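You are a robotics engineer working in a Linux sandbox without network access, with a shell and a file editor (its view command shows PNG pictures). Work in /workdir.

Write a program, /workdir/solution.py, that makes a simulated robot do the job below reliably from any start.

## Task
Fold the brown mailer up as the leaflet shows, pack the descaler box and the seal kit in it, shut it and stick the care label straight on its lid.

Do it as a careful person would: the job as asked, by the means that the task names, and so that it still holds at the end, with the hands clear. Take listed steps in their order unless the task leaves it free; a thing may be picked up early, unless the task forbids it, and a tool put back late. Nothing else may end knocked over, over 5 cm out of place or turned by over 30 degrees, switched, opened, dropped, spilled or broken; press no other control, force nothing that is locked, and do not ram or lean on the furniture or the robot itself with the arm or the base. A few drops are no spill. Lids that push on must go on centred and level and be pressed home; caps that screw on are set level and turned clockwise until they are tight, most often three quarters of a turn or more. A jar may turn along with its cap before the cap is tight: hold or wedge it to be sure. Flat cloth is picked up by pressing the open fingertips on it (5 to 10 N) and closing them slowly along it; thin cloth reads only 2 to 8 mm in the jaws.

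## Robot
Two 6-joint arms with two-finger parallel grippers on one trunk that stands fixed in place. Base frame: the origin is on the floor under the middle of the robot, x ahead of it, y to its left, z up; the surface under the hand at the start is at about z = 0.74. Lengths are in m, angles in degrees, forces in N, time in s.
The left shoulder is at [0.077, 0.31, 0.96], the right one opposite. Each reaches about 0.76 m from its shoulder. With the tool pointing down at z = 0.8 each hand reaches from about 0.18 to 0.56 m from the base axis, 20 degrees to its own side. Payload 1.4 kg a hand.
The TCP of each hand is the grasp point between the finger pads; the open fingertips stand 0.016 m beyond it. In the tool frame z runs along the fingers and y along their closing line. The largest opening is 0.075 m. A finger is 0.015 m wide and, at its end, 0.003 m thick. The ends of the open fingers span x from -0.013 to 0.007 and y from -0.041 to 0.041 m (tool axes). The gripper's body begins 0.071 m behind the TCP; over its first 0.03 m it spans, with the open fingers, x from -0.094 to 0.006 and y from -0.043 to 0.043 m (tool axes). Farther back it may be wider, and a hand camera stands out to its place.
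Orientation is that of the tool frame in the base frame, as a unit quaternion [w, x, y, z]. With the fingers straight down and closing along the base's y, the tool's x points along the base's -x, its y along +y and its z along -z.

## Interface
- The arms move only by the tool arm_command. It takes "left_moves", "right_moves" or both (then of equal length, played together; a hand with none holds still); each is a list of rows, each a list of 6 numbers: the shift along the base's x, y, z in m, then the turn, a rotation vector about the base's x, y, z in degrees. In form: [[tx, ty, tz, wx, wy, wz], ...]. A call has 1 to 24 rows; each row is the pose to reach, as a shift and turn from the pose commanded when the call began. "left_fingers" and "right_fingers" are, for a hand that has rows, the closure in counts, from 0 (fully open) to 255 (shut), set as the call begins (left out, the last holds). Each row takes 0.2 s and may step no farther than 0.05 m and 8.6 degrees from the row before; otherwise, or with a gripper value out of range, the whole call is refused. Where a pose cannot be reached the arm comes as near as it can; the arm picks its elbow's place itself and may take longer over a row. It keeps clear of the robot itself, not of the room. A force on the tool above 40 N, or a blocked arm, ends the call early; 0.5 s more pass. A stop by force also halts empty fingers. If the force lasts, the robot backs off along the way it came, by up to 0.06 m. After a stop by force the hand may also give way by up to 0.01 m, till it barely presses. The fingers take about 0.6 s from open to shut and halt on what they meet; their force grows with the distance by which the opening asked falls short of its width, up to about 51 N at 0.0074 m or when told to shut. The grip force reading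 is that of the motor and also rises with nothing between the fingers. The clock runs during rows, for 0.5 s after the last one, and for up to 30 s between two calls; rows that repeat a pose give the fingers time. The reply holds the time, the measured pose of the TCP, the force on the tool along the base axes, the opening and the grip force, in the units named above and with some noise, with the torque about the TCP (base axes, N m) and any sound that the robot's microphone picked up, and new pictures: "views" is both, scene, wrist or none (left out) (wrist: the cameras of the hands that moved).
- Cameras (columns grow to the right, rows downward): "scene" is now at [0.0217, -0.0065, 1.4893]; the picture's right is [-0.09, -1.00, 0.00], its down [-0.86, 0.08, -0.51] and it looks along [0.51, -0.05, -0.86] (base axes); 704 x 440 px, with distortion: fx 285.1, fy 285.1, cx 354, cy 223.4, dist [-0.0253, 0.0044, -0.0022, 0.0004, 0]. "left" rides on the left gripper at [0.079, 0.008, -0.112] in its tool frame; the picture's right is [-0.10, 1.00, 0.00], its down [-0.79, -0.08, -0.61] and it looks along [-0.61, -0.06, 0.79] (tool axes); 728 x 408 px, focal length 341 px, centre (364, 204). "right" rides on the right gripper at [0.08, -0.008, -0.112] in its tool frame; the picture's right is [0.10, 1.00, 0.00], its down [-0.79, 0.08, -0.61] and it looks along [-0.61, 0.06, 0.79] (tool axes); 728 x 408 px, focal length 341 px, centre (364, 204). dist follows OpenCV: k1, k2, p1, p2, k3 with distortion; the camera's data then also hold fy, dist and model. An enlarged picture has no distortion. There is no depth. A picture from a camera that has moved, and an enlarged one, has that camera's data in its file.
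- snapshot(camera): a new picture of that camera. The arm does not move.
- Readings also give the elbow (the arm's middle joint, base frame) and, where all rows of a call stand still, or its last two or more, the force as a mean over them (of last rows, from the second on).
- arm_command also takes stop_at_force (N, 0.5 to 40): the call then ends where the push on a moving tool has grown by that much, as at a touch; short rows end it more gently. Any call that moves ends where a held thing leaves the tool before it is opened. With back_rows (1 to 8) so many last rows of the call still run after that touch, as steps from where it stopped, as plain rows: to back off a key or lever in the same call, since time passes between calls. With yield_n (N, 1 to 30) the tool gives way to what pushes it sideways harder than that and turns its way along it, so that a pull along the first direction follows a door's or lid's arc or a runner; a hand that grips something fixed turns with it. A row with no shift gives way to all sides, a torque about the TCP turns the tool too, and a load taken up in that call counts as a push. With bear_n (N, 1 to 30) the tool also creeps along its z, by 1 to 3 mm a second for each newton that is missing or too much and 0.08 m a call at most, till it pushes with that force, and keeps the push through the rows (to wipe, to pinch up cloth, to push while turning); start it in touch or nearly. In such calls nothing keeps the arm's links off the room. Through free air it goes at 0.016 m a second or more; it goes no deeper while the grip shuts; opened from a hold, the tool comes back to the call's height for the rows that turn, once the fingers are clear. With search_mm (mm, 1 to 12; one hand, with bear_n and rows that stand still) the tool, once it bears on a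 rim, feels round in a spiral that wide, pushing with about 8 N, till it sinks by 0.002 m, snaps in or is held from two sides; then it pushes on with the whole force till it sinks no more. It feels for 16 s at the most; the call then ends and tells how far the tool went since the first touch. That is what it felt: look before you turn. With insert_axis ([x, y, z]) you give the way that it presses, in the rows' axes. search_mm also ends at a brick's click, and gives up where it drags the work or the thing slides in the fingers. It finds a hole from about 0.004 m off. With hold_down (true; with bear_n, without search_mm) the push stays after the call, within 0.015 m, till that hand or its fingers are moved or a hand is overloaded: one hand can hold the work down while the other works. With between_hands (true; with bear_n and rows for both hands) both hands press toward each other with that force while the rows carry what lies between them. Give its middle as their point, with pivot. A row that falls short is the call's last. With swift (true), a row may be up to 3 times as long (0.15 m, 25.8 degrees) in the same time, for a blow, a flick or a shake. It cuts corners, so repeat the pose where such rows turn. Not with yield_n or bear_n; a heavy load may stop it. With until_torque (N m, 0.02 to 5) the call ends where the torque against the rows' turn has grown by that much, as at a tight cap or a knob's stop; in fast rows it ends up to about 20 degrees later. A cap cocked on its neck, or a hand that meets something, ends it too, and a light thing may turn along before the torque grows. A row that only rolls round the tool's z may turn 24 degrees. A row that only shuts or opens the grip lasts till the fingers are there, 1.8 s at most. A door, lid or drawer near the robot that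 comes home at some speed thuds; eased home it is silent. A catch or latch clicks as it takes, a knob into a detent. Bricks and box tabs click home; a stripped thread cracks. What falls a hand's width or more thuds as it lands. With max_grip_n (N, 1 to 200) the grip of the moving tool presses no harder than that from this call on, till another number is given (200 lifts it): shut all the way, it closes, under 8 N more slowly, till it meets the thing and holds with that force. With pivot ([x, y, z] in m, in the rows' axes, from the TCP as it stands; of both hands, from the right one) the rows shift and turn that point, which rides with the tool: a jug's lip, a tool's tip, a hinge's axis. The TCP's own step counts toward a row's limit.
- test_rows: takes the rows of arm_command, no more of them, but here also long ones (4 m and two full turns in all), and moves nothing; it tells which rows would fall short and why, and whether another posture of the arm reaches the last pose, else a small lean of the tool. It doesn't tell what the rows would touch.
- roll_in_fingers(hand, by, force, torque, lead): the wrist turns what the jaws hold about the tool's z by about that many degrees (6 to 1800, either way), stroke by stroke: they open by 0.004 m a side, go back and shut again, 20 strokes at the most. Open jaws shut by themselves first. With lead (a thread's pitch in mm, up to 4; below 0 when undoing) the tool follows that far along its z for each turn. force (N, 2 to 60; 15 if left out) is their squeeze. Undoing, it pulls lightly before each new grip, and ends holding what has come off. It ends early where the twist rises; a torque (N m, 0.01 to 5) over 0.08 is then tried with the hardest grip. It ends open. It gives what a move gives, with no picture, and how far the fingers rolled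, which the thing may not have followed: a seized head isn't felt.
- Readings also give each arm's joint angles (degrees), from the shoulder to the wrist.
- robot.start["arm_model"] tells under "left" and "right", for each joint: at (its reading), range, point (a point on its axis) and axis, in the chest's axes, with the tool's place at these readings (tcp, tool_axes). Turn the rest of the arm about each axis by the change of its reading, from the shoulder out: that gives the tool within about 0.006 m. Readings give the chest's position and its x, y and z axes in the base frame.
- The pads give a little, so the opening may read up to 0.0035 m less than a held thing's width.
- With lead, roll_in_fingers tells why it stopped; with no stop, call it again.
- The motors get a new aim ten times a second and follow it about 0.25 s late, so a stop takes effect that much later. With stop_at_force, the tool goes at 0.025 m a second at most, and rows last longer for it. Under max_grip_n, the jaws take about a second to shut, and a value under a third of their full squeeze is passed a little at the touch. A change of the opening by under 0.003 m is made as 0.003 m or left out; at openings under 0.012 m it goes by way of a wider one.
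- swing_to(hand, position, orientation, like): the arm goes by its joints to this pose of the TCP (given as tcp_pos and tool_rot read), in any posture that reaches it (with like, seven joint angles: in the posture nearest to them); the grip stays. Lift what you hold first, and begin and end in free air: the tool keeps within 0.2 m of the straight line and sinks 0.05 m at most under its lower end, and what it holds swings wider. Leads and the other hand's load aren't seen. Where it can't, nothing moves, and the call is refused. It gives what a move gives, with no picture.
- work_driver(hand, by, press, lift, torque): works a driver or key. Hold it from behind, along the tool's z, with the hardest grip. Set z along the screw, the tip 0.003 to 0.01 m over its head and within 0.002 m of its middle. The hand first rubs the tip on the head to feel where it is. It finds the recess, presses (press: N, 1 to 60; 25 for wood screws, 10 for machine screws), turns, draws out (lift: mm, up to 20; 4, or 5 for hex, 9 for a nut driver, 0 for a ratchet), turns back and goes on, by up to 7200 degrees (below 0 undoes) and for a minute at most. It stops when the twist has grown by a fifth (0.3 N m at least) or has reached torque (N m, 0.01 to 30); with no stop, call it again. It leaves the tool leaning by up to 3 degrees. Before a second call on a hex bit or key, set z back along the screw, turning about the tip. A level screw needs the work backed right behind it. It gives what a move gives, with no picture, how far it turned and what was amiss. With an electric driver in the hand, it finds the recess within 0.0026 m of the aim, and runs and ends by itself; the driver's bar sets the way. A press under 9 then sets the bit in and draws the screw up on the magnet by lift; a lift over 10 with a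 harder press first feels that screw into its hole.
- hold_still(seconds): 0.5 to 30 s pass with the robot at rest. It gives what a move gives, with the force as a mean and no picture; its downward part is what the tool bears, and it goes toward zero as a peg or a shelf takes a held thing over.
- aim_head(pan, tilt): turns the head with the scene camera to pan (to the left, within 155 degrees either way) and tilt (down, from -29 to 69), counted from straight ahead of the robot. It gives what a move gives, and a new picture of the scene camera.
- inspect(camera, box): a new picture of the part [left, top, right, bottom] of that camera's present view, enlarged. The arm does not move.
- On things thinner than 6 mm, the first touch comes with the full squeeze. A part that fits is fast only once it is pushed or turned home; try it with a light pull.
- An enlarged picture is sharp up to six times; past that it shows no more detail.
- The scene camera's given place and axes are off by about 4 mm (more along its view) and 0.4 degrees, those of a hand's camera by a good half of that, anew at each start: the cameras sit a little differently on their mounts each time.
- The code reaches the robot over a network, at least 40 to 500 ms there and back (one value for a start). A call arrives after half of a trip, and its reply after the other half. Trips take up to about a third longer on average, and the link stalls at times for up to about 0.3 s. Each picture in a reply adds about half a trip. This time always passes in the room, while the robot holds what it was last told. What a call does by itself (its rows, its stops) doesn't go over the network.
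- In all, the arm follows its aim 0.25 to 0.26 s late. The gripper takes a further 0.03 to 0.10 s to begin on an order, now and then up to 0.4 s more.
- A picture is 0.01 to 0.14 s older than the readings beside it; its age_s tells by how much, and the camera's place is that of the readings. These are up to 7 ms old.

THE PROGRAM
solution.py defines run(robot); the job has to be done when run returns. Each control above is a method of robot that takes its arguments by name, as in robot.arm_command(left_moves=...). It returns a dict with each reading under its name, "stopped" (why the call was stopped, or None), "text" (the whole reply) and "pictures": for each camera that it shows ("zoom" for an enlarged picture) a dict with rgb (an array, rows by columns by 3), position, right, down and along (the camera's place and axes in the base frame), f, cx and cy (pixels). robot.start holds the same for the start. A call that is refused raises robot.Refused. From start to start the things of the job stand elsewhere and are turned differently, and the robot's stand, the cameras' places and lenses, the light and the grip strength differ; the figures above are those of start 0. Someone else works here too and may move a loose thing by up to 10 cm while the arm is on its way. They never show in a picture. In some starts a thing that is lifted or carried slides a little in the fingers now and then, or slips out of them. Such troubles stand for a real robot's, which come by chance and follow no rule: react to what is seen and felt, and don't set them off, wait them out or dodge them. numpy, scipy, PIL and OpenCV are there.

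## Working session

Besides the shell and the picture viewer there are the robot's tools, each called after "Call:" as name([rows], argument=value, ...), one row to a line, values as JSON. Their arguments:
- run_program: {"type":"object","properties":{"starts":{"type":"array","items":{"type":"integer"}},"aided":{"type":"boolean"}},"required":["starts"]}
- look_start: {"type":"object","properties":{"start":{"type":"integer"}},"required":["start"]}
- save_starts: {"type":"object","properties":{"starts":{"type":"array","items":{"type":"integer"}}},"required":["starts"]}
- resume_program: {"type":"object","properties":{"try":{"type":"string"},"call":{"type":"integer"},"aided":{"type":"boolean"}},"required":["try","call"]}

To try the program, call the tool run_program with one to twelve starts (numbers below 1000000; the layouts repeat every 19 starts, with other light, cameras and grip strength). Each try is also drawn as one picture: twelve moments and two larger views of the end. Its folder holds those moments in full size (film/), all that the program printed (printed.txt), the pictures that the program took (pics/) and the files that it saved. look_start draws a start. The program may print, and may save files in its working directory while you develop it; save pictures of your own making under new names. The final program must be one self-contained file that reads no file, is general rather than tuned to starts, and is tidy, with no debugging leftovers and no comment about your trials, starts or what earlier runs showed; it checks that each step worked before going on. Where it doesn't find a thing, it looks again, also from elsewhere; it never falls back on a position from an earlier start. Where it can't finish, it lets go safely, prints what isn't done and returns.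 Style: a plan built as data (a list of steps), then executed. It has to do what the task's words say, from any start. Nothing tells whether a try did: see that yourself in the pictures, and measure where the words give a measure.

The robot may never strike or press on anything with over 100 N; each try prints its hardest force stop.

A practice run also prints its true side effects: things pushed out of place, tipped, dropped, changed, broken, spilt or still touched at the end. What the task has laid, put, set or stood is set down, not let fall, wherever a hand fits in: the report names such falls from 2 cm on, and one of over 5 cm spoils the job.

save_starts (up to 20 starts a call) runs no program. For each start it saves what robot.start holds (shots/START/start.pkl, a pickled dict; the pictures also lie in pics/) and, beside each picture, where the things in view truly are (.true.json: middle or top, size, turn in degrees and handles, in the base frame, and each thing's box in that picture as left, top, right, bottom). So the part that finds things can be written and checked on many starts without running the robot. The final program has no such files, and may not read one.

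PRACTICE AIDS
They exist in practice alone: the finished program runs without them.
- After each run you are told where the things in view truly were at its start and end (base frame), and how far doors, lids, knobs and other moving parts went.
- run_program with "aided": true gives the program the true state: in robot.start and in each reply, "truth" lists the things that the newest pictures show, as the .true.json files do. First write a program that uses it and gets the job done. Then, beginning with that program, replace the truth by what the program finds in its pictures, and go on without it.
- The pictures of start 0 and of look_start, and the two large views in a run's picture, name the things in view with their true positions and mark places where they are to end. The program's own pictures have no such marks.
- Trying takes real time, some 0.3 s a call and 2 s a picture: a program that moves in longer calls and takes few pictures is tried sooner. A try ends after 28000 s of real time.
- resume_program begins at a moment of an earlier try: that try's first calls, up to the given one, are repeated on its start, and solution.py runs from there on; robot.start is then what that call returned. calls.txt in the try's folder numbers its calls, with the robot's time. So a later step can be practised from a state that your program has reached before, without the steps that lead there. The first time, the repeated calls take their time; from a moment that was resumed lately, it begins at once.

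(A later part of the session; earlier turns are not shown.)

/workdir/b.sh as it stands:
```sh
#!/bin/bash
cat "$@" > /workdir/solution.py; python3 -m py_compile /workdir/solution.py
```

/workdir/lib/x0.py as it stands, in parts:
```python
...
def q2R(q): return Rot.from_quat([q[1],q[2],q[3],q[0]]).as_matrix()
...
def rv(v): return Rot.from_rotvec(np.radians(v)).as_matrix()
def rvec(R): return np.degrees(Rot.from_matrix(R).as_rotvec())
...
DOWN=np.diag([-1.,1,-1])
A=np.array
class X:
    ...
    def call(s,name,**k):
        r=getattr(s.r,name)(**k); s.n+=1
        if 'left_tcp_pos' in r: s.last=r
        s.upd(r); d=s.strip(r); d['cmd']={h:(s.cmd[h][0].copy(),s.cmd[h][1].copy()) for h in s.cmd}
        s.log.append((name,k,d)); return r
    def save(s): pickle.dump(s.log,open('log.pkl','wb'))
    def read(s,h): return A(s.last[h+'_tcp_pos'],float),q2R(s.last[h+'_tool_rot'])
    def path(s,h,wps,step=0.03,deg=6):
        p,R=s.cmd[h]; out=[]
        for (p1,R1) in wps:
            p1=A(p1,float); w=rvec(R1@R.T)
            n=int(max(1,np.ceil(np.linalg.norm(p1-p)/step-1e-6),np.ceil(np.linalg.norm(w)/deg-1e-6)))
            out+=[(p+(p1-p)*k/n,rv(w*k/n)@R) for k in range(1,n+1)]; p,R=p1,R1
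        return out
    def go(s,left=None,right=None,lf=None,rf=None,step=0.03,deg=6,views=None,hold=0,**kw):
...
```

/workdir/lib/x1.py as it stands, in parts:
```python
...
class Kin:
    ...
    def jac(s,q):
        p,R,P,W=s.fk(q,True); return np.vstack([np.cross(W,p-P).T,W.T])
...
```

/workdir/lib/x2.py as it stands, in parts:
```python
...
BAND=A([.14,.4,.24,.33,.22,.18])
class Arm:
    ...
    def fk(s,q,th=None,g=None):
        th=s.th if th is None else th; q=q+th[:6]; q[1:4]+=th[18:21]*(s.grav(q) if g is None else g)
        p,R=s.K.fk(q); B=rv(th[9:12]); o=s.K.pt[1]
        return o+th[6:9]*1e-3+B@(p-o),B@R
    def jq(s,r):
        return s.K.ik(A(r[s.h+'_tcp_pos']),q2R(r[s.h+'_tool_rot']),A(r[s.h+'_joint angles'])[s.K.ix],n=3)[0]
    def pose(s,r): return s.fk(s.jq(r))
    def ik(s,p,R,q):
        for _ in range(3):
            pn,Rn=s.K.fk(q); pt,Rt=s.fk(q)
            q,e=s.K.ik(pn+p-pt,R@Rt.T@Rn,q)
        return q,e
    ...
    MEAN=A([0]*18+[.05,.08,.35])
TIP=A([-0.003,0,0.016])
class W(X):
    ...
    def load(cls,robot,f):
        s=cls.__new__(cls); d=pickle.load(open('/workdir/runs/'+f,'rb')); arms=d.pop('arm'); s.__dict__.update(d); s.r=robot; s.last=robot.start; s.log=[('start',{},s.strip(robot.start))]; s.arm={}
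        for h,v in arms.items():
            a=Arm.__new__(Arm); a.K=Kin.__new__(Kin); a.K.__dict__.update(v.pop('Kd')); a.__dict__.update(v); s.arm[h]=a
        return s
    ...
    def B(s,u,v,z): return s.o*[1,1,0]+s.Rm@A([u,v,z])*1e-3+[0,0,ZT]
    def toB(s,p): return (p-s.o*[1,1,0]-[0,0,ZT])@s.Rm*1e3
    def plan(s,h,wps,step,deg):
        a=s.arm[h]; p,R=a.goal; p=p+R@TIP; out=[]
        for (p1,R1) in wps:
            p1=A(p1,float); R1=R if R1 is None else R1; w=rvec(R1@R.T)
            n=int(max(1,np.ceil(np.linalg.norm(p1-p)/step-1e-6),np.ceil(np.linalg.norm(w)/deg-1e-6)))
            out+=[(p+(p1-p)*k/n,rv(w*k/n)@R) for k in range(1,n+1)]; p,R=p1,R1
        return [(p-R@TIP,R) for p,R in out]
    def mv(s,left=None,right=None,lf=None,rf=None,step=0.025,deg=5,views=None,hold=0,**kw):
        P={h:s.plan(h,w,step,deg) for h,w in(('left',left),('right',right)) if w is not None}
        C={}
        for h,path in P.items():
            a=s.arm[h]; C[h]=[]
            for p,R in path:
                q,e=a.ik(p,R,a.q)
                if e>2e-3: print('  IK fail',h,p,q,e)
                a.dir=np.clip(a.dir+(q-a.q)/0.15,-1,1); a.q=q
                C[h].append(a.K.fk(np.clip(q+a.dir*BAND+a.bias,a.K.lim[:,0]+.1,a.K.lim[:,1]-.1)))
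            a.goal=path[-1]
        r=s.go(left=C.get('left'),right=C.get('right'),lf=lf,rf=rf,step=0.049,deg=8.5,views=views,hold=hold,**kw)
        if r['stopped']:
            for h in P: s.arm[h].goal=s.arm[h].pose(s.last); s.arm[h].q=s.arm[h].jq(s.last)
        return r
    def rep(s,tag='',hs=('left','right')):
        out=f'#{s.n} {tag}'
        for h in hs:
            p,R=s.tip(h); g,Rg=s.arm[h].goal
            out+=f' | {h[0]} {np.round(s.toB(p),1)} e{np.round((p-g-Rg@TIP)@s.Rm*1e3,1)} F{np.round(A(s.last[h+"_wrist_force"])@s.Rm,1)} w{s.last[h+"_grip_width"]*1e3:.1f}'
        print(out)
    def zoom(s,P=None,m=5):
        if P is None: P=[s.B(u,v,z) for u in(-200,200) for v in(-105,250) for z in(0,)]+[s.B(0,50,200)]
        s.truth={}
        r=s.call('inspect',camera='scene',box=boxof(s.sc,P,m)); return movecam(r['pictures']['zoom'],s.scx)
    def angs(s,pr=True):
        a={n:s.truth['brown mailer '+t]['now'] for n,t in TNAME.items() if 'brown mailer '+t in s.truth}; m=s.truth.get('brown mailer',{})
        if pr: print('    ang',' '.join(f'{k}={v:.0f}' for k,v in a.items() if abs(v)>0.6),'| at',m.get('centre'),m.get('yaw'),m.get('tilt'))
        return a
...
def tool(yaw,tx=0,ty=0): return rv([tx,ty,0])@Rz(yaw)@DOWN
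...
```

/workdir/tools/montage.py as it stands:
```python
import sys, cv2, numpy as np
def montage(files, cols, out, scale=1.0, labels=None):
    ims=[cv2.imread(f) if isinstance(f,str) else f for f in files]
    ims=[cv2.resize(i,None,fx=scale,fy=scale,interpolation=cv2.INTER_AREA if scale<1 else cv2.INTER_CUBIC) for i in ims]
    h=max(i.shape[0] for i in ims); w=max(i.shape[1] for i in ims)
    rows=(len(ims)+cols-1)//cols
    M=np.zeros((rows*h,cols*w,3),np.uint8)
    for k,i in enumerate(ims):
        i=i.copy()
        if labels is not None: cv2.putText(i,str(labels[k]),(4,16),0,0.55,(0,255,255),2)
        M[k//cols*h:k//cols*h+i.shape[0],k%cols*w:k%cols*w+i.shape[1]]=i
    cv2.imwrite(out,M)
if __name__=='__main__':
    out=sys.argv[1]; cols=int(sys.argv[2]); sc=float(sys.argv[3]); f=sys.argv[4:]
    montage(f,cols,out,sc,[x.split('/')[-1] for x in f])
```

View /workdir/scratch/a.png

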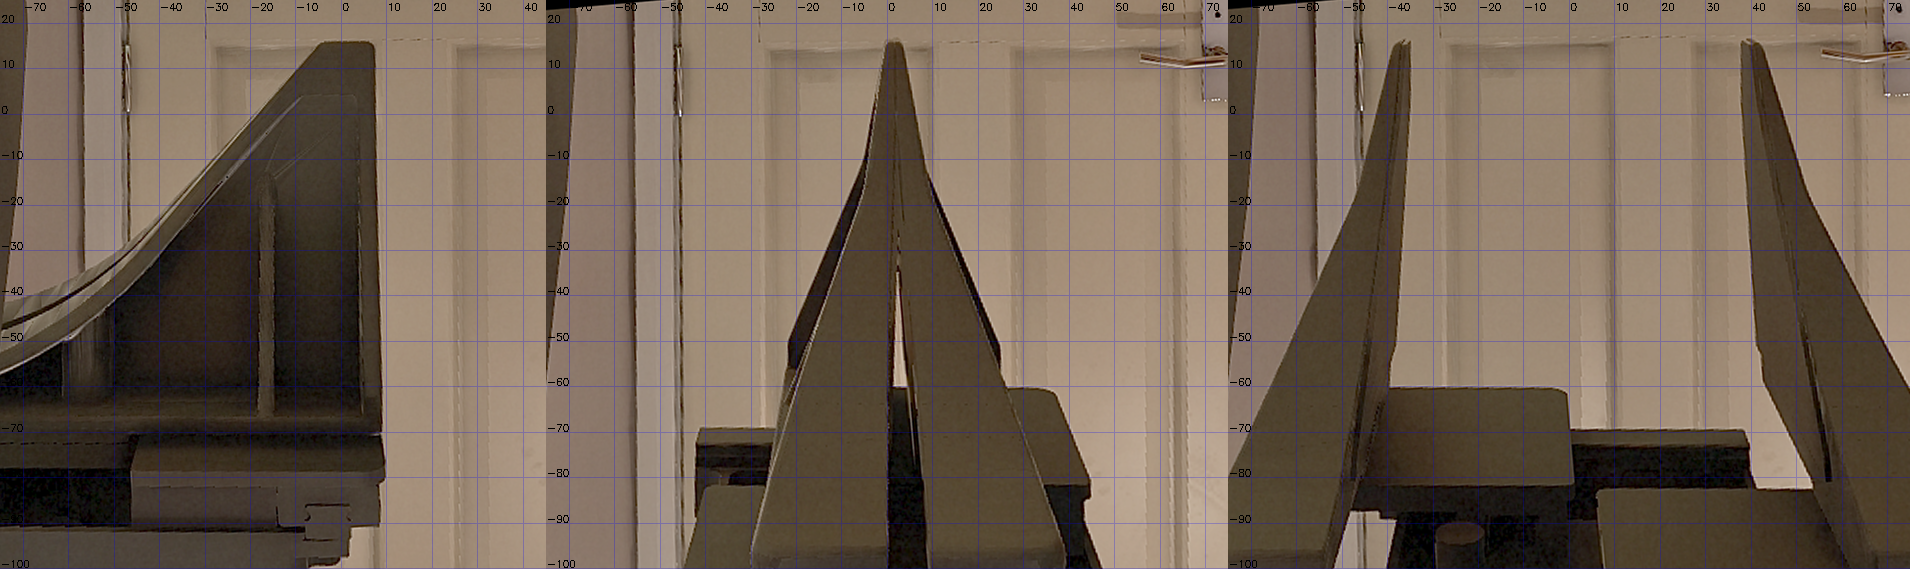

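```bash
cd /workdir; sed -i 's/^TIP=A(\[-0.003/TIP=A([0.0005/' lib/x2.py
cat > exp/e4.py <<'E'
def run(robot):
    x=W.load(robot,'005_start14/state_19.pkl'); B=x.B; t0=time.time()
    try:
        RL=tool(0,-20); RR=tool(0,10)
        x.mv(left=[(B(-30,-10,80),RL),(B(-30,-10,10),RL)],right=[(B(128,-70,80),RR),(B(128,-70,10),RR)],lf=255,rf=255); x.rep()
        for z in(4,0,-4,-8):
            x.mv(left=[(B(-30,-10,z),RL)],right=[(B(128,-70,max(z,-2)),RR)],step=.003,hold=2); x.rep(f'z{z}')
        for u in(122,118,114):
            x.mv(right=[(B(u,-70,-2),RR)],step=.003,hold=1); x.rep(f'u{u}')
        x.zoom(); x.angs()
        for a in(10,20,40,60,80,100):
            r=36; x.mv(right=[(B(78.4+r*np.cos(np.radians(a)),-70,r*np.sin(np.radians(a))),RR)],step=.003); x.rep(f'a{a}'); x.zoom([B(60,-110,0),B(140,-30,60),B(140,-110,0),B(60,-30,60)],20); x.angs()
        x.mv(right=[(B(130,-70,50),RR)]); x.zoom(); x.angs()
        x.call('hold_still',seconds=10); x.zoom(); x.angs()
        print(time.time()-t0)
    finally: x.save()
E
./b.sh lib/x[012].py exp/e4.py
```

```text
(no output)
```

Call:
resume_program(try="005_start14", call=19, aided=true)

```text
start 14: the program ran to its end; ended at 89 s after 25 calls; force stops 0; side effects: cs box is still touched; picture: runs/006_start14/film.png
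truly, at the start (base frame, m): brown mailer middle [0.319, -0.082, 0.741], turned -91.0 degrees; descaler box middle [0.352, 0.183, 0.757], turned -109.0 degrees; brown mailer inside top [0.323, -0.082, 0.742], turned -91.0 degrees; seal kit middle [0.433, 0.159, 0.757], turned -104.0 degrees; care label middle [0.389, -0.513, 0.815], turned -55.0 degrees; brown mailer right inner wall middle [0.316, -0.253, 0.741], turned to -0.0 degrees (shut 90.0, open 0.0); brown mailer right wall top middle [0.316, -0.223, 0.741], turned to -0.0 degrees (shut 90.0, open 0.0); brown mailer right outer wall middle [0.317, -0.192, 0.741], turned to -0.0 degrees (shut 90.0, open 0.0); brown mailer right front ear middle [0.244, -0.178, 0.741], turned to -0.0 degrees (shut 90.0, open 0.0); brown mailer right back ear middle [0.39, -0.181, 0.741], turned to 0.0 degrees (shut 90.0, open 0.0); trim ring middle [0.481, 0.39, 0.758], turned -90.0 degrees; trim ring middle [0.481, 0.32, 0.758], turned -90.0 degrees; brown mailer right lid wing middle [0.467, -0.178, 0.741], turned to 0.0 degrees (shut 90.0, open 0.0); brown mailer front wall middle [0.245, -0.08, 0.741], turned to 0.0 degrees (shut 90.0, open 0.0); brown mailer back wall middle [0.394, -0.083, 0.741], turned to -0.0 degrees (shut 90.0, open 0.0); panel dial middle [0.529, 0.39, 0.756], turned -90.0 degrees
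truly, at the end (base frame, m): brown mailer middle [0.319, -0.082, 0.741], turned -91.0 degrees; descaler box middle [0.352, 0.183, 0.757], turned -109.0 degrees; brown mailer inside top [0.323, -0.082, 0.742], turned -91.0 degrees; seal kit middle [0.433, 0.159, 0.757], turned -104.0 degrees; care label middle [0.389, -0.513, 0.815], turned -55.0 degrees; brown mailer front wall middle [0.245, -0.081, 0.741], turned to 0.0 degrees (shut 90.0, open 0.0); brown mailer left outer wall middle [0.322, 0.028, 0.741], turned to 0.0 degrees (shut 90.0, open 0.0); brown mailer right front ear middle [0.244, -0.179, 0.741], turned to 0.0 degrees (shut 90.0, open 0.0); brown mailer back wall middle [0.394, -0.084, 0.741], turned to 0.0 degrees (shut 90.0, open 0.0); brown mailer left front ear middle [0.248, 0.018, 0.741], turned to 0.0 degrees (shut 90.0, open 0.0); brown mailer right wall top middle [0.317, -0.223, 0.741], turned to -0.0 degrees (shut 90.0, open 0.0); brown mailer left back ear middle [0.394, 0.015, 0.741], turned to 0.0 degrees (shut 90.0, open 0.0); brown mailer right outer wall middle [0.317, -0.192, 0.741], turned to 0.0 degrees (shut 90.0, open 0.0); brown mailer right inner wall middle [0.316, -0.254, 0.741], turned to -0.0 degrees (shut 90.0, open 0.0); brown mailer left wall top middle [0.322, 0.059, 0.741], turned to -0.0 degrees (shut 90.0, open 0.0); brown mailer left inner wall middle [0.323, 0.09, 0.741], turned to -0.0 degrees (shut 90.0, open 0.0)
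truly, parts that move: brown mailer right inner wall turns from 90 (shut) to 0 (open) degrees: -0 at the start, -0 to -0 on the way, -0 at the end; brown mailer right wall top turns from 90 (shut) to 0 (open) degrees: -0 at the start, -0 to -0 on the way, -0 at the end; brown mailer right outer wall turns from 90 (shut) to 0 (open) degrees: -0 at the start, -0 to -0 on the way, 0 at the end; brown mailer right front ear turns from 90 (shut) to 0 (open) degrees: -0 at the start, -0 to -0 on the way, 0 at the end; brown mailer right back ear turns from 90 (shut) to 0 (open) degrees: 0 at the start, 0 to 0 on the way, 0 at the end; brown mailer right lid wing turns from 90 (shut) to 0 (open) degrees: 0 at the start, 0 to 0 on the way, 0 at the end; brown mailer front wall turns from 90 (shut) to 0 (open) degrees: 0 at the start, 0 to 0 on the way, 0 at the end; brown mailer back wall turns from 90 (shut) to 0 (open) degrees: -0 at the start, -0 to -0 on the way, 0 at the end
2 -0.4 -0.7] F[ 0.4 -0.3  0.6] w0.0 | r [127.  -71.1   4.1] e[-1.  -1.1  0.1] F[0.2 0.3 2.2] w0.0
  !! 22 None ["right hand out of reach, approached as far as the arm can: row 2 (row 2: the arm would meet the robot's body; short by 0.004 m and 0.0 degrees)"]
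#22 z0 | l [-29.6  -9.7   2. ] e[0.4 0.3 2. ] F[-1.4 -2.1  1.8] w0.0 | r [127.  -71.1   4.1] e[-1.  -1.1  4.1] F[-0.2 -0.1  0.3] w0.0
#23 z-4 | l [-29.1 -10.8   1.5] e[ 0.9 -0.8  5.5] F[-0.9 -1.   3.9] w0.0 | r [127.  -71.2   4.1] e[-1.  -1.2  6.1] F[-0.6 -0.   1.1] w0.0
#24 z-8 | l [-29.  -10.9   1.2] e[ 1.  -0.9  9.2] F[-1.9 -1.   5.3] w0.0 | r [127.  -71.2   4.1] e[-1.  -1.2  6.1] F[-0.1 -0.   0.5] w0.0
  !! 25 None ["right hand out of reach, approached as far as the arm can: row 2 (row 2: the arm would meet the robot's body; short by 0.005 m and 0.0 degrees)"]
#25 u122 | l [-29.  -10.9   1.2] e[ 1.  -0.9  9.2] F[-2.5 -0.5  5.4] w0.0 | r [125.6 -71.7   3.9] e[ 3.6 -1.7  5.9] F[ 0.4 -0.4  0.7] w0.0
#26 u118 | l [-29.  -10.9   1.2] e[ 1.  -0.9  9.2] F[-1.6 -1.5  4.9] w0.0 | r [122.2 -72.2   4.2] e[ 4.2 -2.2  6.2] F[ 0.8 -0.3  0.8] w0.0
#27 u114 | l [-28.9 -10.9   1.2] e[ 1.1 -0.9  9.2] F[-1.9 -1.1  5.2] w0.0 | r [118.1 -73.3   4.5] e[ 4.1 -3.3  6.5] F[ 0.4 -1.1  1.3] w0.0
    ang  | at [0.319, -0.082, 0.741] -91.0 0
#29 a10 | l [-28.9 -10.9   1.2] e[ 1.1 -0.9  9.2] F[-1.8 -1.1  5.6] w0.0 | r [116.7 -73.   13.3] e[ 2.9 -3.   7. ] F[ 0.1 -0.2 -0.9] w0.0
    ang  | at [0.319, -0.082, 0.741] -91.0 0
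#31 a20 | l [-28.9 -10.9   1.2] e[ 1.1 -0.9  9.2] F[-2.3 -0.5  5.5] w0.0 | r [115.9 -72.8  18.4] e[ 3.6 -2.8  6. ] F[-0.2 -0.1 -1.6] w0.0
    ang  | at [0.319, -0.082, 0.741] -91.0 0
#33 a40 | l [-28.9 -11.    1.2] e[ 1.1 -1.   9.2] F[-2.1 -1.6  4.3] w0.0 | r [110.7 -73.2  29.6] e[ 4.7 -3.2  6.4] F[ 0.7  0.8 -1.2] w0.0
    ang  | at [0.319, -0.082, 0.741] -91.0 0
#35 a60 | l [-28.7 -11.    1.2] e[ 1.3 -1.   9.2] F[-2.3 -0.2  6. ] w0.0 | r [ 99.8 -72.9  37.6] e[ 3.4 -2.9  6.4] F[ 0.6  0.2 -1.4] w0.0
    ang  | at [0.319, -0.082, 0.741] -91.0 0
#37 a80 | l [-28.7 -11.    1.2] e[ 1.3 -1.   9.2] F[-2.7 -0.6  4.6] w0.0 | r [ 88.  -72.6  42.7] e[ 3.4 -2.6  7.2] F[-0.1  3.  -1.2] w0.0
    ang  | at [0.319, -0.082, 0.741] -91.0 0
#39 a100 | l [-28.7 -10.9   1.2] e[ 1.3 -0.9  9.2] F[-1.3 -1.8  5.1] w0.0 | r [ 76.  -73.6  41.3] e[ 3.9 -3.6  5.9] F[ 0.7 -1.6  2.8] w0.0
    ang  | at [0.319, -0.082, 0.741] -91.0 0
    ang  | at [0.319, -0.082, 0.741] -91.0 0
    ang  | at [0.319, -0.082, 0.741] -91.0 0
25.645246267318726
```

```bash
cd /workdir; R=$(ls -d runs/* | tail -1); echo $R; cat $R/printed.txt; python3 tools/montage.py scratch/a.png 3 0.8 $R/pics/*zoom.png
```

```text
runs/006_start14
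#20  | l [-30.  -11.    9.3] e[-0.  -1.  -0.7] F[-0.7  0.1  0.8] w0.0 | r [126.5 -70.7   9.1] e[-1.5 -0.7 -0.9] F[1.  0.2 0.4] w0.0
#21 z4 | l [-29.8 -10.4   3.3] e[ 0.2 -0.4 -0.7] F[ 0.4 -0.3  0.6] w0.0 | r [127.  -71.1   4.1] e[-1.  -1.1  0.1] F[0.2 0.3 2.2] w0.0
  !! 22 None ["right hand out of reach, approached as far as the arm can: row 2 (row 2: the arm would meet the robot's body; short by 0.004 m and 0.0 degrees)"]
#22 z0 | l [-29.6  -9.7   2. ] e[0.4 0.3 2. ] F[-1.4 -2.1  1.8] w0.0 | r [127.  -71.1   4.1] e[-1.  -1.1  4.1] F[-0.2 -0.1  0.3] w0.0
#23 z-4 | l [-29.1 -10.8   1.5] e[ 0.9 -0.8  5.5] F[-0.9 -1.   3.9] w0.0 | r [127.  -71.2   4.1] e[-1.  -1.2  6.1] F[-0.6 -0.   1.1] w0.0
#24 z-8 | l [-29.  -10.9   1.2] e[ 1.  -0.9  9.2] F[-1.9 -1.   5.3] w0.0 | r [127.  -71.2   4.1] e[-1.  -1.2  6.1] F[-0.1 -0.   0.5] w0.0
  !! 25 None ["right hand out of reach, approached as far as the arm can: row 2 (row 2: the arm would meet the robot's body; short by 0.005 m and 0.0 degrees)"]
#25 u122 | l [-29.  -10.9   1.2] e[ 1.  -0.9  9.2] F[-2.5 -0.5  5.4] w0.0 | r [125.6 -71.7   3.9] e[ 3.6 -1.7  5.9] F[ 0.4 -0.4  0.7] w0.0
#26 u118 | l [-29.  -10.9   1.2] e[ 1.  -0.9  9.2] F[-1.6 -1.5  4.9] w0.0 | r [122.2 -72.2   4.2] e[ 4.2 -2.2  6.2] F[ 0.8 -0.3  0.8] w0.0
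#27 u114 | l [-28.9 -10.9   1.2] e[ 1.1 -0.9  9.2] F[-1.9 -1.1  5.2] w0.0 | r [118.1 -73.3   4.5] e[ 4.1 -3.3  6.5] F[ 0.4 -1.1  1.3] w0.0
    ang  | at [0.319, -0.082, 0.741] -91.0 0
#29 a10 | l [-28.9 -10.9   1.2] e[ 1.1 -0.9  9.2] F[-1.8 -1.1  5.6] w0.0 | r [116.7 -73.   13.3] e[ 2.9 -3.   7. ] F[ 0.1 -0.2 -0.9] w0.0
    ang  | at [0.319, -0.082, 0.741] -91.0 0
#31 a20 | l [-28.9 -10.9   1.2] e[ 1.1 -0.9  9.2] F[-2.3 -0.5  5.5] w0.0 | r [115.9 -72.8  18.4] e[ 3.6 -2.8  6. ] F[-0.2 -0.1 -1.6] w0.0
    ang  | at [0.319, -0.082, 0.741] -91.0 0
#33 a40 | l [-28.9 -11.    1.2] e[ 1.1 -1.   9.2] F[-2.1 -1.6  4.3] w0.0 | r [110.7 -73.2  29.6] e[ 4.7 -3.2  6.4] F[ 0.7  0.8 -1.2] w0.0
    ang  | at [0.319, -0.082, 0.741] -91.0 0
#35 a60 | l [-28.7 -11.    1.2] e[ 1.3 -1.   9.2] F[-2.3 -0.2  6. ] w0.0 | r [ 99.8 -72.9  37.6] e[ 3.4 -2.9  6.4] F[ 0.6  0.2 -1.4] w0.0
    ang  | at [0.319, -0.082, 0.741] -91.0 0
#37 a80 | l [-28.7 -11.    1.2] e[ 1.3 -1.   9.2] F[-2.7 -0.6  4.6] w0.0 | r [ 88.  -72.6  42.7] e[ 3.4 -2.6  7.2] F[-0.1  3.  -1.2] w0.0
    ang  | at [0.319, -0.082, 0.741] -91.0 0
#39 a100 | l [-28.7 -10.9   1.2] e[ 1.3 -0.9  9.2] F[-1.3 -1.8  5.1] w0.0 | r [ 76.  -73.6  41.3] e[ 3.9 -3.6  5.9] F[ 0.7 -1.6  2.8] w0.0
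    ang  | at [0.319, -0.082, 0.741] -91.0 0
    ang  | at [0.319, -0.082, 0.741] -91.0 0
    ang  | at [0.319, -0.082, 0.741] -91.0 0
25.645246267318726
```

View /workdir/scratch/a.png

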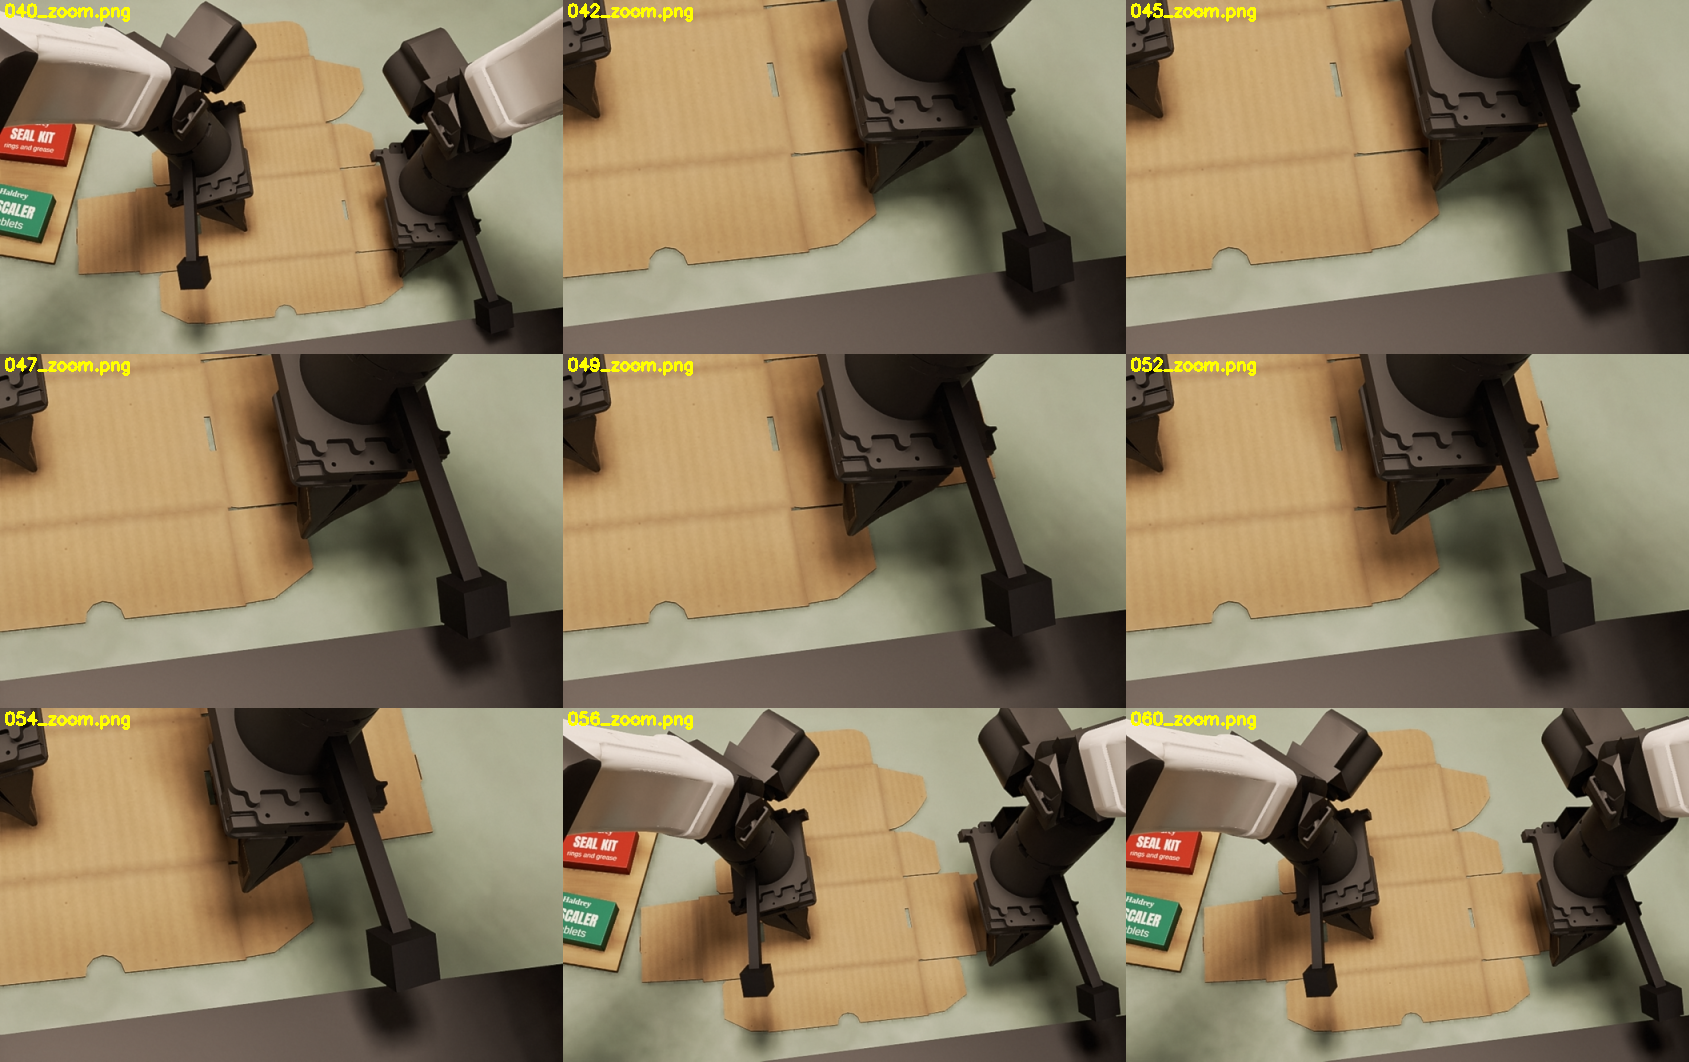

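```bash
cd /workdir; cat > exp/e4.py <<'E'
def run(robot):
    x=W.load(robot,'005_start14/state_19.pkl'); B=x.B; t0=time.time()
    try:
        RL=tool(0,-20); RR=tool(0,10)
        x.mv(left=[(B(-30,10,80),RL),(B(-30,10,10),RL)],right=[(B(128,70,80),RR),(B(128,70,10),RR)],lf=255,rf=255); x.rep()
        p0,R0=x.cmd['right']
        for y in(-.3,-.2,-.1):
            t=x.call('test_rows',right_moves=[list(map(float,A([xx,y,.756])-p0))+list(map(float,rvec(DOWN@R0.T))) for xx in np.arange(.34,.15,-.01)]); print(y,t['text'])
        x.mv(left=[(B(-30,10,-8),RL)],right=[(B(128,70,-2),RR)],step=.003,hold=2); x.rep()
        for u in(122,118,114):
            x.mv(right=[(B(u,70,-2),RR)],step=.003,hold=1); x.rep(f'u{u}')
        for a in(10,20,40,60,80,100):
            r=36; x.mv(right=[(B(78.4+r*np.cos(np.radians(a)),70,r*np.sin(np.radians(a))),RR)],step=.003,views='wrist'); x.rep(f'a{a}'); x.angs()
        x.mv(right=[(B(130,70,50),RR)]); x.zoom(); x.angs()
        x.call('hold_still',seconds=10); x.zoom(); x.angs()
        print(time.time()-t0)
    finally: x.save()
E
./b.sh lib/x[012].py exp/e4.py
cat > last.sh <<'E'
#!/bin/bash
cd /workdir; R=$(ls -d runs/* | tail -1); echo $R; cut -c1-${W:-220} $R/printed.txt | head -${N:-200}
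python3 tools/montage.py scratch/a.png ${C:-3} ${S:-0.8} $(ls $R/pics/*.png | grep -v '/000_' | grep "${G:-png}" | tail -${T:-12})
E
chmod +x last.sh
```

```text
(no output)
```

Call:
resume_program(try="005_start14", call=19, aided=true)

```text
start 14: the program ran to its end; ended at 85 s after 18 calls; force stops 0; side effects: cs box is still touched; picture: runs/007_start14/film.png
truly, at the start (base frame, m): brown mailer middle [0.319, -0.082, 0.741], turned -91.0 degrees; descaler box middle [0.352, 0.183, 0.757], turned -109.0 degrees; brown mailer inside top [0.323, -0.082, 0.742], turned -91.0 degrees; seal kit middle [0.433, 0.159, 0.757], turned -104.0 degrees; care label middle [0.389, -0.513, 0.815], turned -55.0 degrees; brown mailer right inner wall middle [0.316, -0.253, 0.741], turned to -0.0 degrees (shut 90.0, open 0.0); brown mailer right wall top middle [0.316, -0.223, 0.741], turned to -0.0 degrees (shut 90.0, open 0.0); brown mailer right outer wall middle [0.317, -0.192, 0.741], turned to -0.0 degrees (shut 90.0, open 0.0); brown mailer right front ear middle [0.244, -0.178, 0.741], turned to -0.0 degrees (shut 90.0, open 0.0); brown mailer right back ear middle [0.39, -0.181, 0.741], turned to 0.0 degrees (shut 90.0, open 0.0); trim ring middle [0.481, 0.39, 0.758], turned -90.0 degrees; trim ring middle [0.481, 0.32, 0.758], turned -90.0 degrees; brown mailer right lid wing middle [0.467, -0.178, 0.741], turned to 0.0 degrees (shut 90.0, open 0.0); brown mailer front wall middle [0.245, -0.08, 0.741], turned to 0.0 degrees (shut 90.0, open 0.0); brown mailer back wall middle [0.394, -0.083, 0.741], turned to -0.0 degrees (shut 90.0, open 0.0); panel dial middle [0.529, 0.39, 0.756], turned -90.0 degrees
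truly, at the end (base frame, m): brown mailer middle [0.319, -0.082, 0.741], turned -91.0 degrees; descaler box middle [0.352, 0.183, 0.757], turned -109.0 degrees; brown mailer inside top [0.323, -0.082, 0.742], turned -91.0 degrees; seal kit middle [0.433, 0.159, 0.757], turned -104.0 degrees; brown mailer right back ear middle [0.391, -0.182, 0.741], turned to 0.0 degrees (shut 90.0, open 0.0); brown mailer back wall middle [0.394, -0.084, 0.741], turned to 0.0 degrees (shut 90.0, open 0.0); brown mailer left outer wall middle [0.322, 0.028, 0.741], turned to 0.0 degrees (shut 90.0, open 0.0); brown mailer left back ear middle [0.394, 0.015, 0.741], turned to 0.0 degrees (shut 90.0, open 0.0); brown mailer right wall top middle [0.317, -0.223, 0.741], turned to -0.0 degrees (shut 90.0, open 0.0); brown mailer front wall middle [0.245, -0.081, 0.741], turned to 0.0 degrees (shut 90.0, open 0.0); brown mailer right outer wall middle [0.317, -0.192, 0.741], turned to 0.0 degrees (shut 90.0, open 0.0); brown mailer right inner wall middle [0.316, -0.254, 0.741], turned to -0.0 degrees (shut 90.0, open 0.0); brown mailer left front ear middle [0.248, 0.017, 0.741], turned to 0.0 degrees (shut 90.0, open 0.0); brown mailer left wall top middle [0.322, 0.059, 0.741], turned to -0.0 degrees (shut 90.0, open 0.0); brown mailer right lid wing middle [0.467, -0.179, 0.741], turned to -0.0 degrees (shut 90.0, open 0.0); brown mailer left inner wall middle [0.323, 0.09, 0.741], turned to -0.0 degrees (shut 90.0, open 0.0)
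truly, parts that move: brown mailer right inner wall turns from 90 (shut) to 0 (open) degrees: -0 at the start, -0 to -0 on the way, -0 at the end; brown mailer right wall top turns from 90 (shut) to 0 (open) degrees: -0 at the start, -0 to -0 on the way, -0 at the end; brown mailer right outer wall turns from 90 (shut) to 0 (open) degrees: -0 at the start, -0 to -0 on the way, 0 at the end; brown mailer right front ear turns from 90 (shut) to 0 (open) degrees: -0 at the start, -0 to -0 on the way, -0 at the end; brown mailer right back ear turns from 90 (shut) to 0 (open) degrees: 0 at the start, 0 to 0 on the way, 0 at the end; brown mailer right lid wing turns from 90 (shut) to 0 (open) degrees: 0 at the start, 0 to 0 on the way, -0 at the end; brown mailer front wall turns from 90 (shut) to 0 (open) degrees: 0 at the start, 0 to 0 on the way, 0 at the end; brown mailer back wall turns from 90 (shut) to 0 (open) degrees: -0 at the start, -0 to -0 on the way, 0 at the end
uld fall short: row 15, 16, 17, 18, 19, 20 (row 15: the arm would meet the robot's body; short by 0.006 m and 0.0 degrees; no clear posture reaches the last pose from here; it does with the tool turned by [0.0, 30.0, 0.0] degrees about the base axes)
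-0.2 right hand would fall short: row 16, 17, 18, 19, 20 (row 16: the arm would meet the robot's body; short by 0.004 m and 0.0 degrees; no clear posture reaches the last pose from here; it does with the tool turned by [0.0, 30.0, 0.0] degrees about the base axes)
-0.1 right hand would fall short: row 1, 2, 3, 4, 5, 6, 7, 8, 9, 10, 11, 12, 13, 14, 15, 16, 17, 18, 19, 20 (row 1: the arm would meet the other arm; short by 0.02 m and 2.0 degrees; no clear posture reaches the last pose from here)
#24  | l [-29.8   8.9   1.2] e[ 0.2 -1.1  9.2] F[-1.6 -1.3  5.4] w0.0 | r [127.1  69.4   1.1] e[-0.9 -0.6  3.1] F[ 0.6 -0.3  5.8] w0.0
#25 u122 | l [-29.7   8.9   1.2] e[ 0.3 -1.1  9.2] F[-1.1 -1.1  4. ] w0.0 | r [126.1  69.    1.3] e[ 4.1 -1.   3.3] F[ 2.2 -2.   3.7] w0.0
#26 u118 | l [-29.7   8.9   1.1] e[ 0.3 -1.1  9.1] F[-2.4 -1.8  6.3] w0.0 | r [124.9  69.2   1.1] e[ 6.9 -0.8  3.1] F[ 2.5 -2.3  4.5] w0.0
#27 u114 | l [-29.7   8.9   1.1] e[ 0.3 -1.1  9.1] F[-1.7 -1.1  5.2] w0.0 | r [124.8  69.2   1.2] e[10.8 -0.8  3.2] F[ 4.2 -1.   4.6] w0.0
#28 a10 | l [-29.6   8.8   1.1] e[ 0.4 -1.2  9.1] F[-2.8 -1.9  5.8] w0.0 | r [119.1  69.5   4.4] e[ 5.2 -0.5 -1.8] F[ 0.9  0.1 -0.5] w0.0
    ang  | at [0.319, -0.082, 0.741] -91.0 0
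#29 a20 | l [-29.4   8.8   1.1] e[ 0.6 -1.2  9.1] F[-2.9 -0.9  5.8] w0.0 | r [114.7  70.1  11.4] e[ 2.4  0.1 -0.9] F[-0.3 -1.3 -1. ] w0.0
    ang  | at [0.319, -0.082, 0.741] -91.0 0
#30 a40 | l [-29.4   8.8   1.1] e[ 0.6 -1.2  9.1] F[-2.1 -1.9  5.8] w0.0 | r [109.1  69.9  22.4] e[ 3.1 -0.1 -0.7] F[ 0.3  0.1 -0.7] w0.0
    ang  | at [0.319, -0.082, 0.741] -91.0 0
#31 a60 | l [-29.4   8.8   1.1] e[ 0.6 -1.2  9.1] F[-1.7 -1.5  5.5] w0.0 | r [98.7 69.3 29.5] e[ 2.3 -0.7 -1.7] F[-0.   0.7 -0.8] w0.0
    ang  | at [0.319, -0.082, 0.741] -91.0 0
#32 a80 | l [-29.3   8.8   1.1] e[ 0.7 -1.2  9.1] F[-3.2 -1.5  5.8] w0.0 | r [86.2 69.9 34.5] e[ 1.6 -0.1 -1. ] F[ 0.4  0.6 -1.1] w0.0
    ang  | at [0.319, -0.082, 0.741] -91.0 0
#33 a100 | l [-29.3   8.8   1.2] e[ 0.7 -1.2  9.2] F[-2.3 -0.9  5.3] w0.0 | r [73.7 68.9 35.4] e[ 1.5 -1.1 -0.1] F[ 1.  -0.1 -0.4] w0.0
    ang  | at [0.319, -0.082, 0.741] -91.0 0
    ang  | at [0.319, -0.082, 0.741] -91.0 0
    ang  | at [0.319, -0.082, 0.741] -91.0 0
19.821752309799194
```

```bash
cd /workdir; N=6 W=500 T=8 S=0.6 C=4 ./last.sh
```

```text
runs/007_start14
#20  | l [-30.5   9.4   9.4] e[-0.5 -0.6 -0.6] F[-0.3  0.5  1. ] w0.0 | r [126.8  68.8   7.4] e[-1.2 -1.2 -2.6] F[1.  0.2 0.1] w0.0
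-0.3 right hand would fall short: row 15, 16, 17, 18, 19, 20 (row 15: the arm would meet the robot's body; short by 0.006 m and 0.0 degrees; no clear posture reaches the last pose from here; it does with the tool turned by [0.0, 30.0, 0.0] degrees about the base axes)
-0.2 right hand would fall short: row 16, 17, 18, 19, 20 (row 16: the arm would meet the robot's body; short by 0.004 m and 0.0 degrees; no clear posture reaches the last pose from here; it does with the tool turned by [0.0, 30.0, 0.0] degrees about the base axes)
-0.1 right hand would fall short: row 1, 2, 3, 4, 5, 6, 7, 8, 9, 10, 11, 12, 13, 14, 15, 16, 17, 18, 19, 20 (row 1: the arm would meet the other arm; short by 0.02 m and 2.0 degrees; no clear posture reaches the last pose from here)
#24  | l [-29.8   8.9   1.2] e[ 0.2 -1.1  9.2] F[-1.6 -1.3  5.4] w0.0 | r [127.1  69.4   1.1] e[-0.9 -0.6  3.1] F[ 0.6 -0.3  5.8] w0.0
#25 u122 | l [-29.7   8.9   1.2] e[ 0.3 -1.1  9.2] F[-1.1 -1.1  4. ] w0.0 | r [126.1  69.    1.3] e[ 4.1 -1.   3.3] F[ 2.2 -2.   3.7] w0.0
```

View /workdir/scratch/a.png

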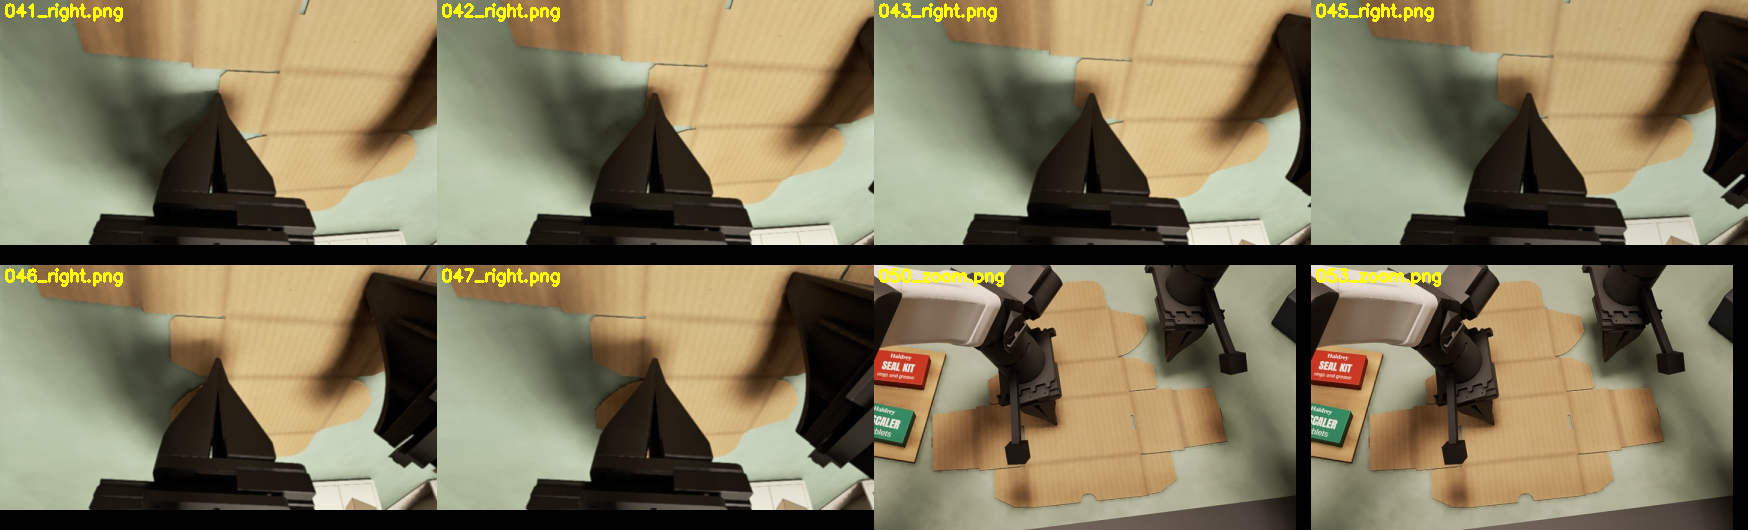

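```bash
cd /workdir; cat > scratch/t.py <<'E'
import sys; sys.path.insert(0,'tools')
from util import *
np.set_printoptions(precision=2)
st=pickle.load(open('runs/005_start14/log.pkl','rb'))[0][2]
for run in ['runs/007_start14','runs/005_start14']:
    log=pickle.load(open(run+'/log.pkl','rb'))
    for h in('left','right'):
        K=Kin(st['arm_model'][h],A(st['chest position'])); E=[];T=[]
        for i,(n,k,r) in enumerate(log):
            if n!='arm_command': continue
            pc,Rc=r['cmd'][h]; q=A(r[h+'_joint angles'])[K.ix]
            qc,_=K.ik(pc,Rc,q); qr,_=K.ik(A(r[h+'_tcp_pos']),q2R(r[h+'_tool_rot']),q)
            E.append(np.radians(qr-qc)); T.append(K.jac(qr).T@np.r_[r[h+'_wrist_force'],r[h+'_torque']])
        E=A(E);T=A(T); kp=(E*T).sum(0)/(E*E).sum(0)
        print(run,h,kp,'res',(T-E*kp).std(0))
        if run[7]=='7' and h=='right': print(np.c_[np.degrees(E),T][1:7])
E
python3 scratch/t.py
```

```text
runs/007_start14 left [125.96  58.8   51.59  14.81  11.01  -8.59] res [0.21 0.17 0.14 0.1  0.1  0.02]
runs/007_start14 right [56.89 51.99 37.62 19.12 10.94  9.21] res [0.2  0.39 0.32 0.17 0.1  0.03]
[[-0.08 -0.81 -0.36  0.97  0.04 -0.04 -0.16 -1.78 -0.74  0.26 -0.08  0.01]
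 [-0.6  -0.85  0.02  1.44  0.55 -0.38 -0.56 -0.78  0.3   0.59  0.14 -0.06]
 [-0.76 -0.85  0.05  1.6   1.1  -0.56 -0.63 -0.94  0.35  0.73  0.16 -0.07]
 [-0.99 -0.74 -0.24  2.19  1.83 -0.73 -1.28 -1.15 -0.02  0.53  0.47 -0.15]
 [-0.46  0.87 -0.14  0.31  1.07 -0.62 -0.24  0.14  0.07 -0.03  0.23 -0.11]
 [-0.12  0.53  0.15 -0.2   0.95 -0.23  0.22  0.52  0.61  0.22  0.    0.  ]]
runs/005_start14 left [-23.37   0.1   32.24  -4.37   0.12  -2.02] res [0.2  0.25 0.5  0.37 0.08 0.05]
runs/005_start14 right [ 29.5  -13.66  17.03  -7.24  -5.08   4.11] res [0.23 0.21 0.56 0.37 0.11 0.05]
```

```bash
cd /workdir; python3 - <<'E'
s=open('lib/x2.py').read()
a=s.index("    def plan(s"); b=s.index("    def rep(s")
s=s[:a]+'''    def plan(s,h,wps,step,deg):
        a=s.arm[h]; p,R=a.goal; p=p+R@TIP; F=getattr(a,'F',np.zeros(3)); out=[]
        for wp in wps:
            p1=A(wp[0],float); R1=R if wp[1] is None else wp[1]; w=rvec(R1@R.T); F1=s.Rm@A(wp[2],float) if len(wp)>2 else np.zeros(3)
            n=int(max(1,np.ceil(np.linalg.norm(p1-p)/step-1e-6),np.ceil(np.linalg.norm(w)/deg-1e-6),np.ceil(np.linalg.norm(F1-F)/2)))
            out+=[(p+(p1-p)*k/n,rv(w*k/n)@R,F+(F1-F)*k/n) for k in range(1,n+1)]; p,R,F=p1,R1,F1
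        return [(p-R@TIP,R,F) for p,R,F in out]
    def mv(s,left=None,right=None,lf=None,rf=None,step=0.025,deg=5,views=None,hold=0,**kw):
        P={h:s.plan(h,w,step,deg) for h,w in(('left',left),('right',right)) if w is not None}
        C={}
        for h,path in P.items():
            a=s.arm[h]; C[h]=[]
            for p,R,F in path:
                q,e=a.ik(p,R,a.q)
                if e>2e-3: print('  IK fail',h,s.toB(p).round(),q.round(),round(e,4))
                a.dir=np.clip(a.dir+(q-a.q)/0.15,-1,1); a.q=q
                push=np.degrees(a.K.jac(q).T@np.r_[F,np.cross(R@TIP,F)]/KP)
                C[h].append(a.K.fk(np.clip(q+a.dir*BAND+a.bias+push,a.K.lim[:,0]+.1,a.K.lim[:,1]-.1)))
            a.goal=path[-1][:2]; a.F=path[-1][2]
        r=s.go(left=C.get('left'),right=C.get('right'),lf=lf,rf=rf,step=0.049,deg=8.5,views=views,hold=hold,**kw)
        if r['stopped']:
            for h in P: s.arm[h].goal=s.arm[h].pose(s.last); s.arm[h].q=s.arm[h].jq(s.last)
        return r
'''+s[b:]
s=s.replace("BAND=A(","KP=A([80,80,80,15,10,10.])\nBAND=A(")
open('lib/x2.py','w').write(s)
E
cat > exp/e4.py <<'E'
def run(robot):
    x=W.load(robot,'005_start14/state_19.pkl'); B=x.B; t0=time.time()
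    try:
        RL=tool(0,-20); RR=tool(0,10)
        x.mv(left=[(B(-30,10,80),RL),(B(-30,10,10),RL),(B(-30,10,1.5),RL,(0,0,-9))],right=[(B(128,70,80),RR),(B(128,70,10),RR)],lf=255,rf=255); x.rep()
        for tilt,Fh in((0,3),(10,3),(20,3),(30,3),(10,6)):
            RR=tool(0,tilt); print('tilt',tilt,Fh)
            x.mv(right=[(B(130,70,10),RR),(B(125,70,4),RR),(B(124,70,0),RR,(0,0,-1))],step=.005,hold=1); x.rep(hs=['right'])
            x.mv(right=[(B(122,70,0),RR,(-Fh,0,-1))],step=.001,hold=1); x.rep(hs=['right'])
            x.mv(right=[(B(122,70,0),RR,(-Fh,0,1))],step=.001,hold=1); x.rep(hs=['right'])
            x.mv(right=[(B(121.5,70,5),RR,(-Fh,0,1))],step=.002,views='wrist'); x.rep(hs=['right']); a=x.angs()
            if a.get('beR',0)>2: break
        if a.get('beR',0)>2:
          for a in(20,40,60,80,100):
            r=38; x.mv(right=[(B(78.4+r*np.cos(np.radians(a)),70,r*np.sin(np.radians(a))),RR,(-1,0,0))],step=.003,views='wrist'); x.rep(f'a{a}',['right']); x.angs()
          x.mv(right=[(B(130,70,50),RR)]); x.zoom(); x.angs()
          x.call('hold_still',seconds=10); x.zoom(); x.angs()
        print(time.time()-t0)
    finally: x.save()
E
./b.sh lib/x[012].py exp/e4.py
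```

```text
(no output)
```

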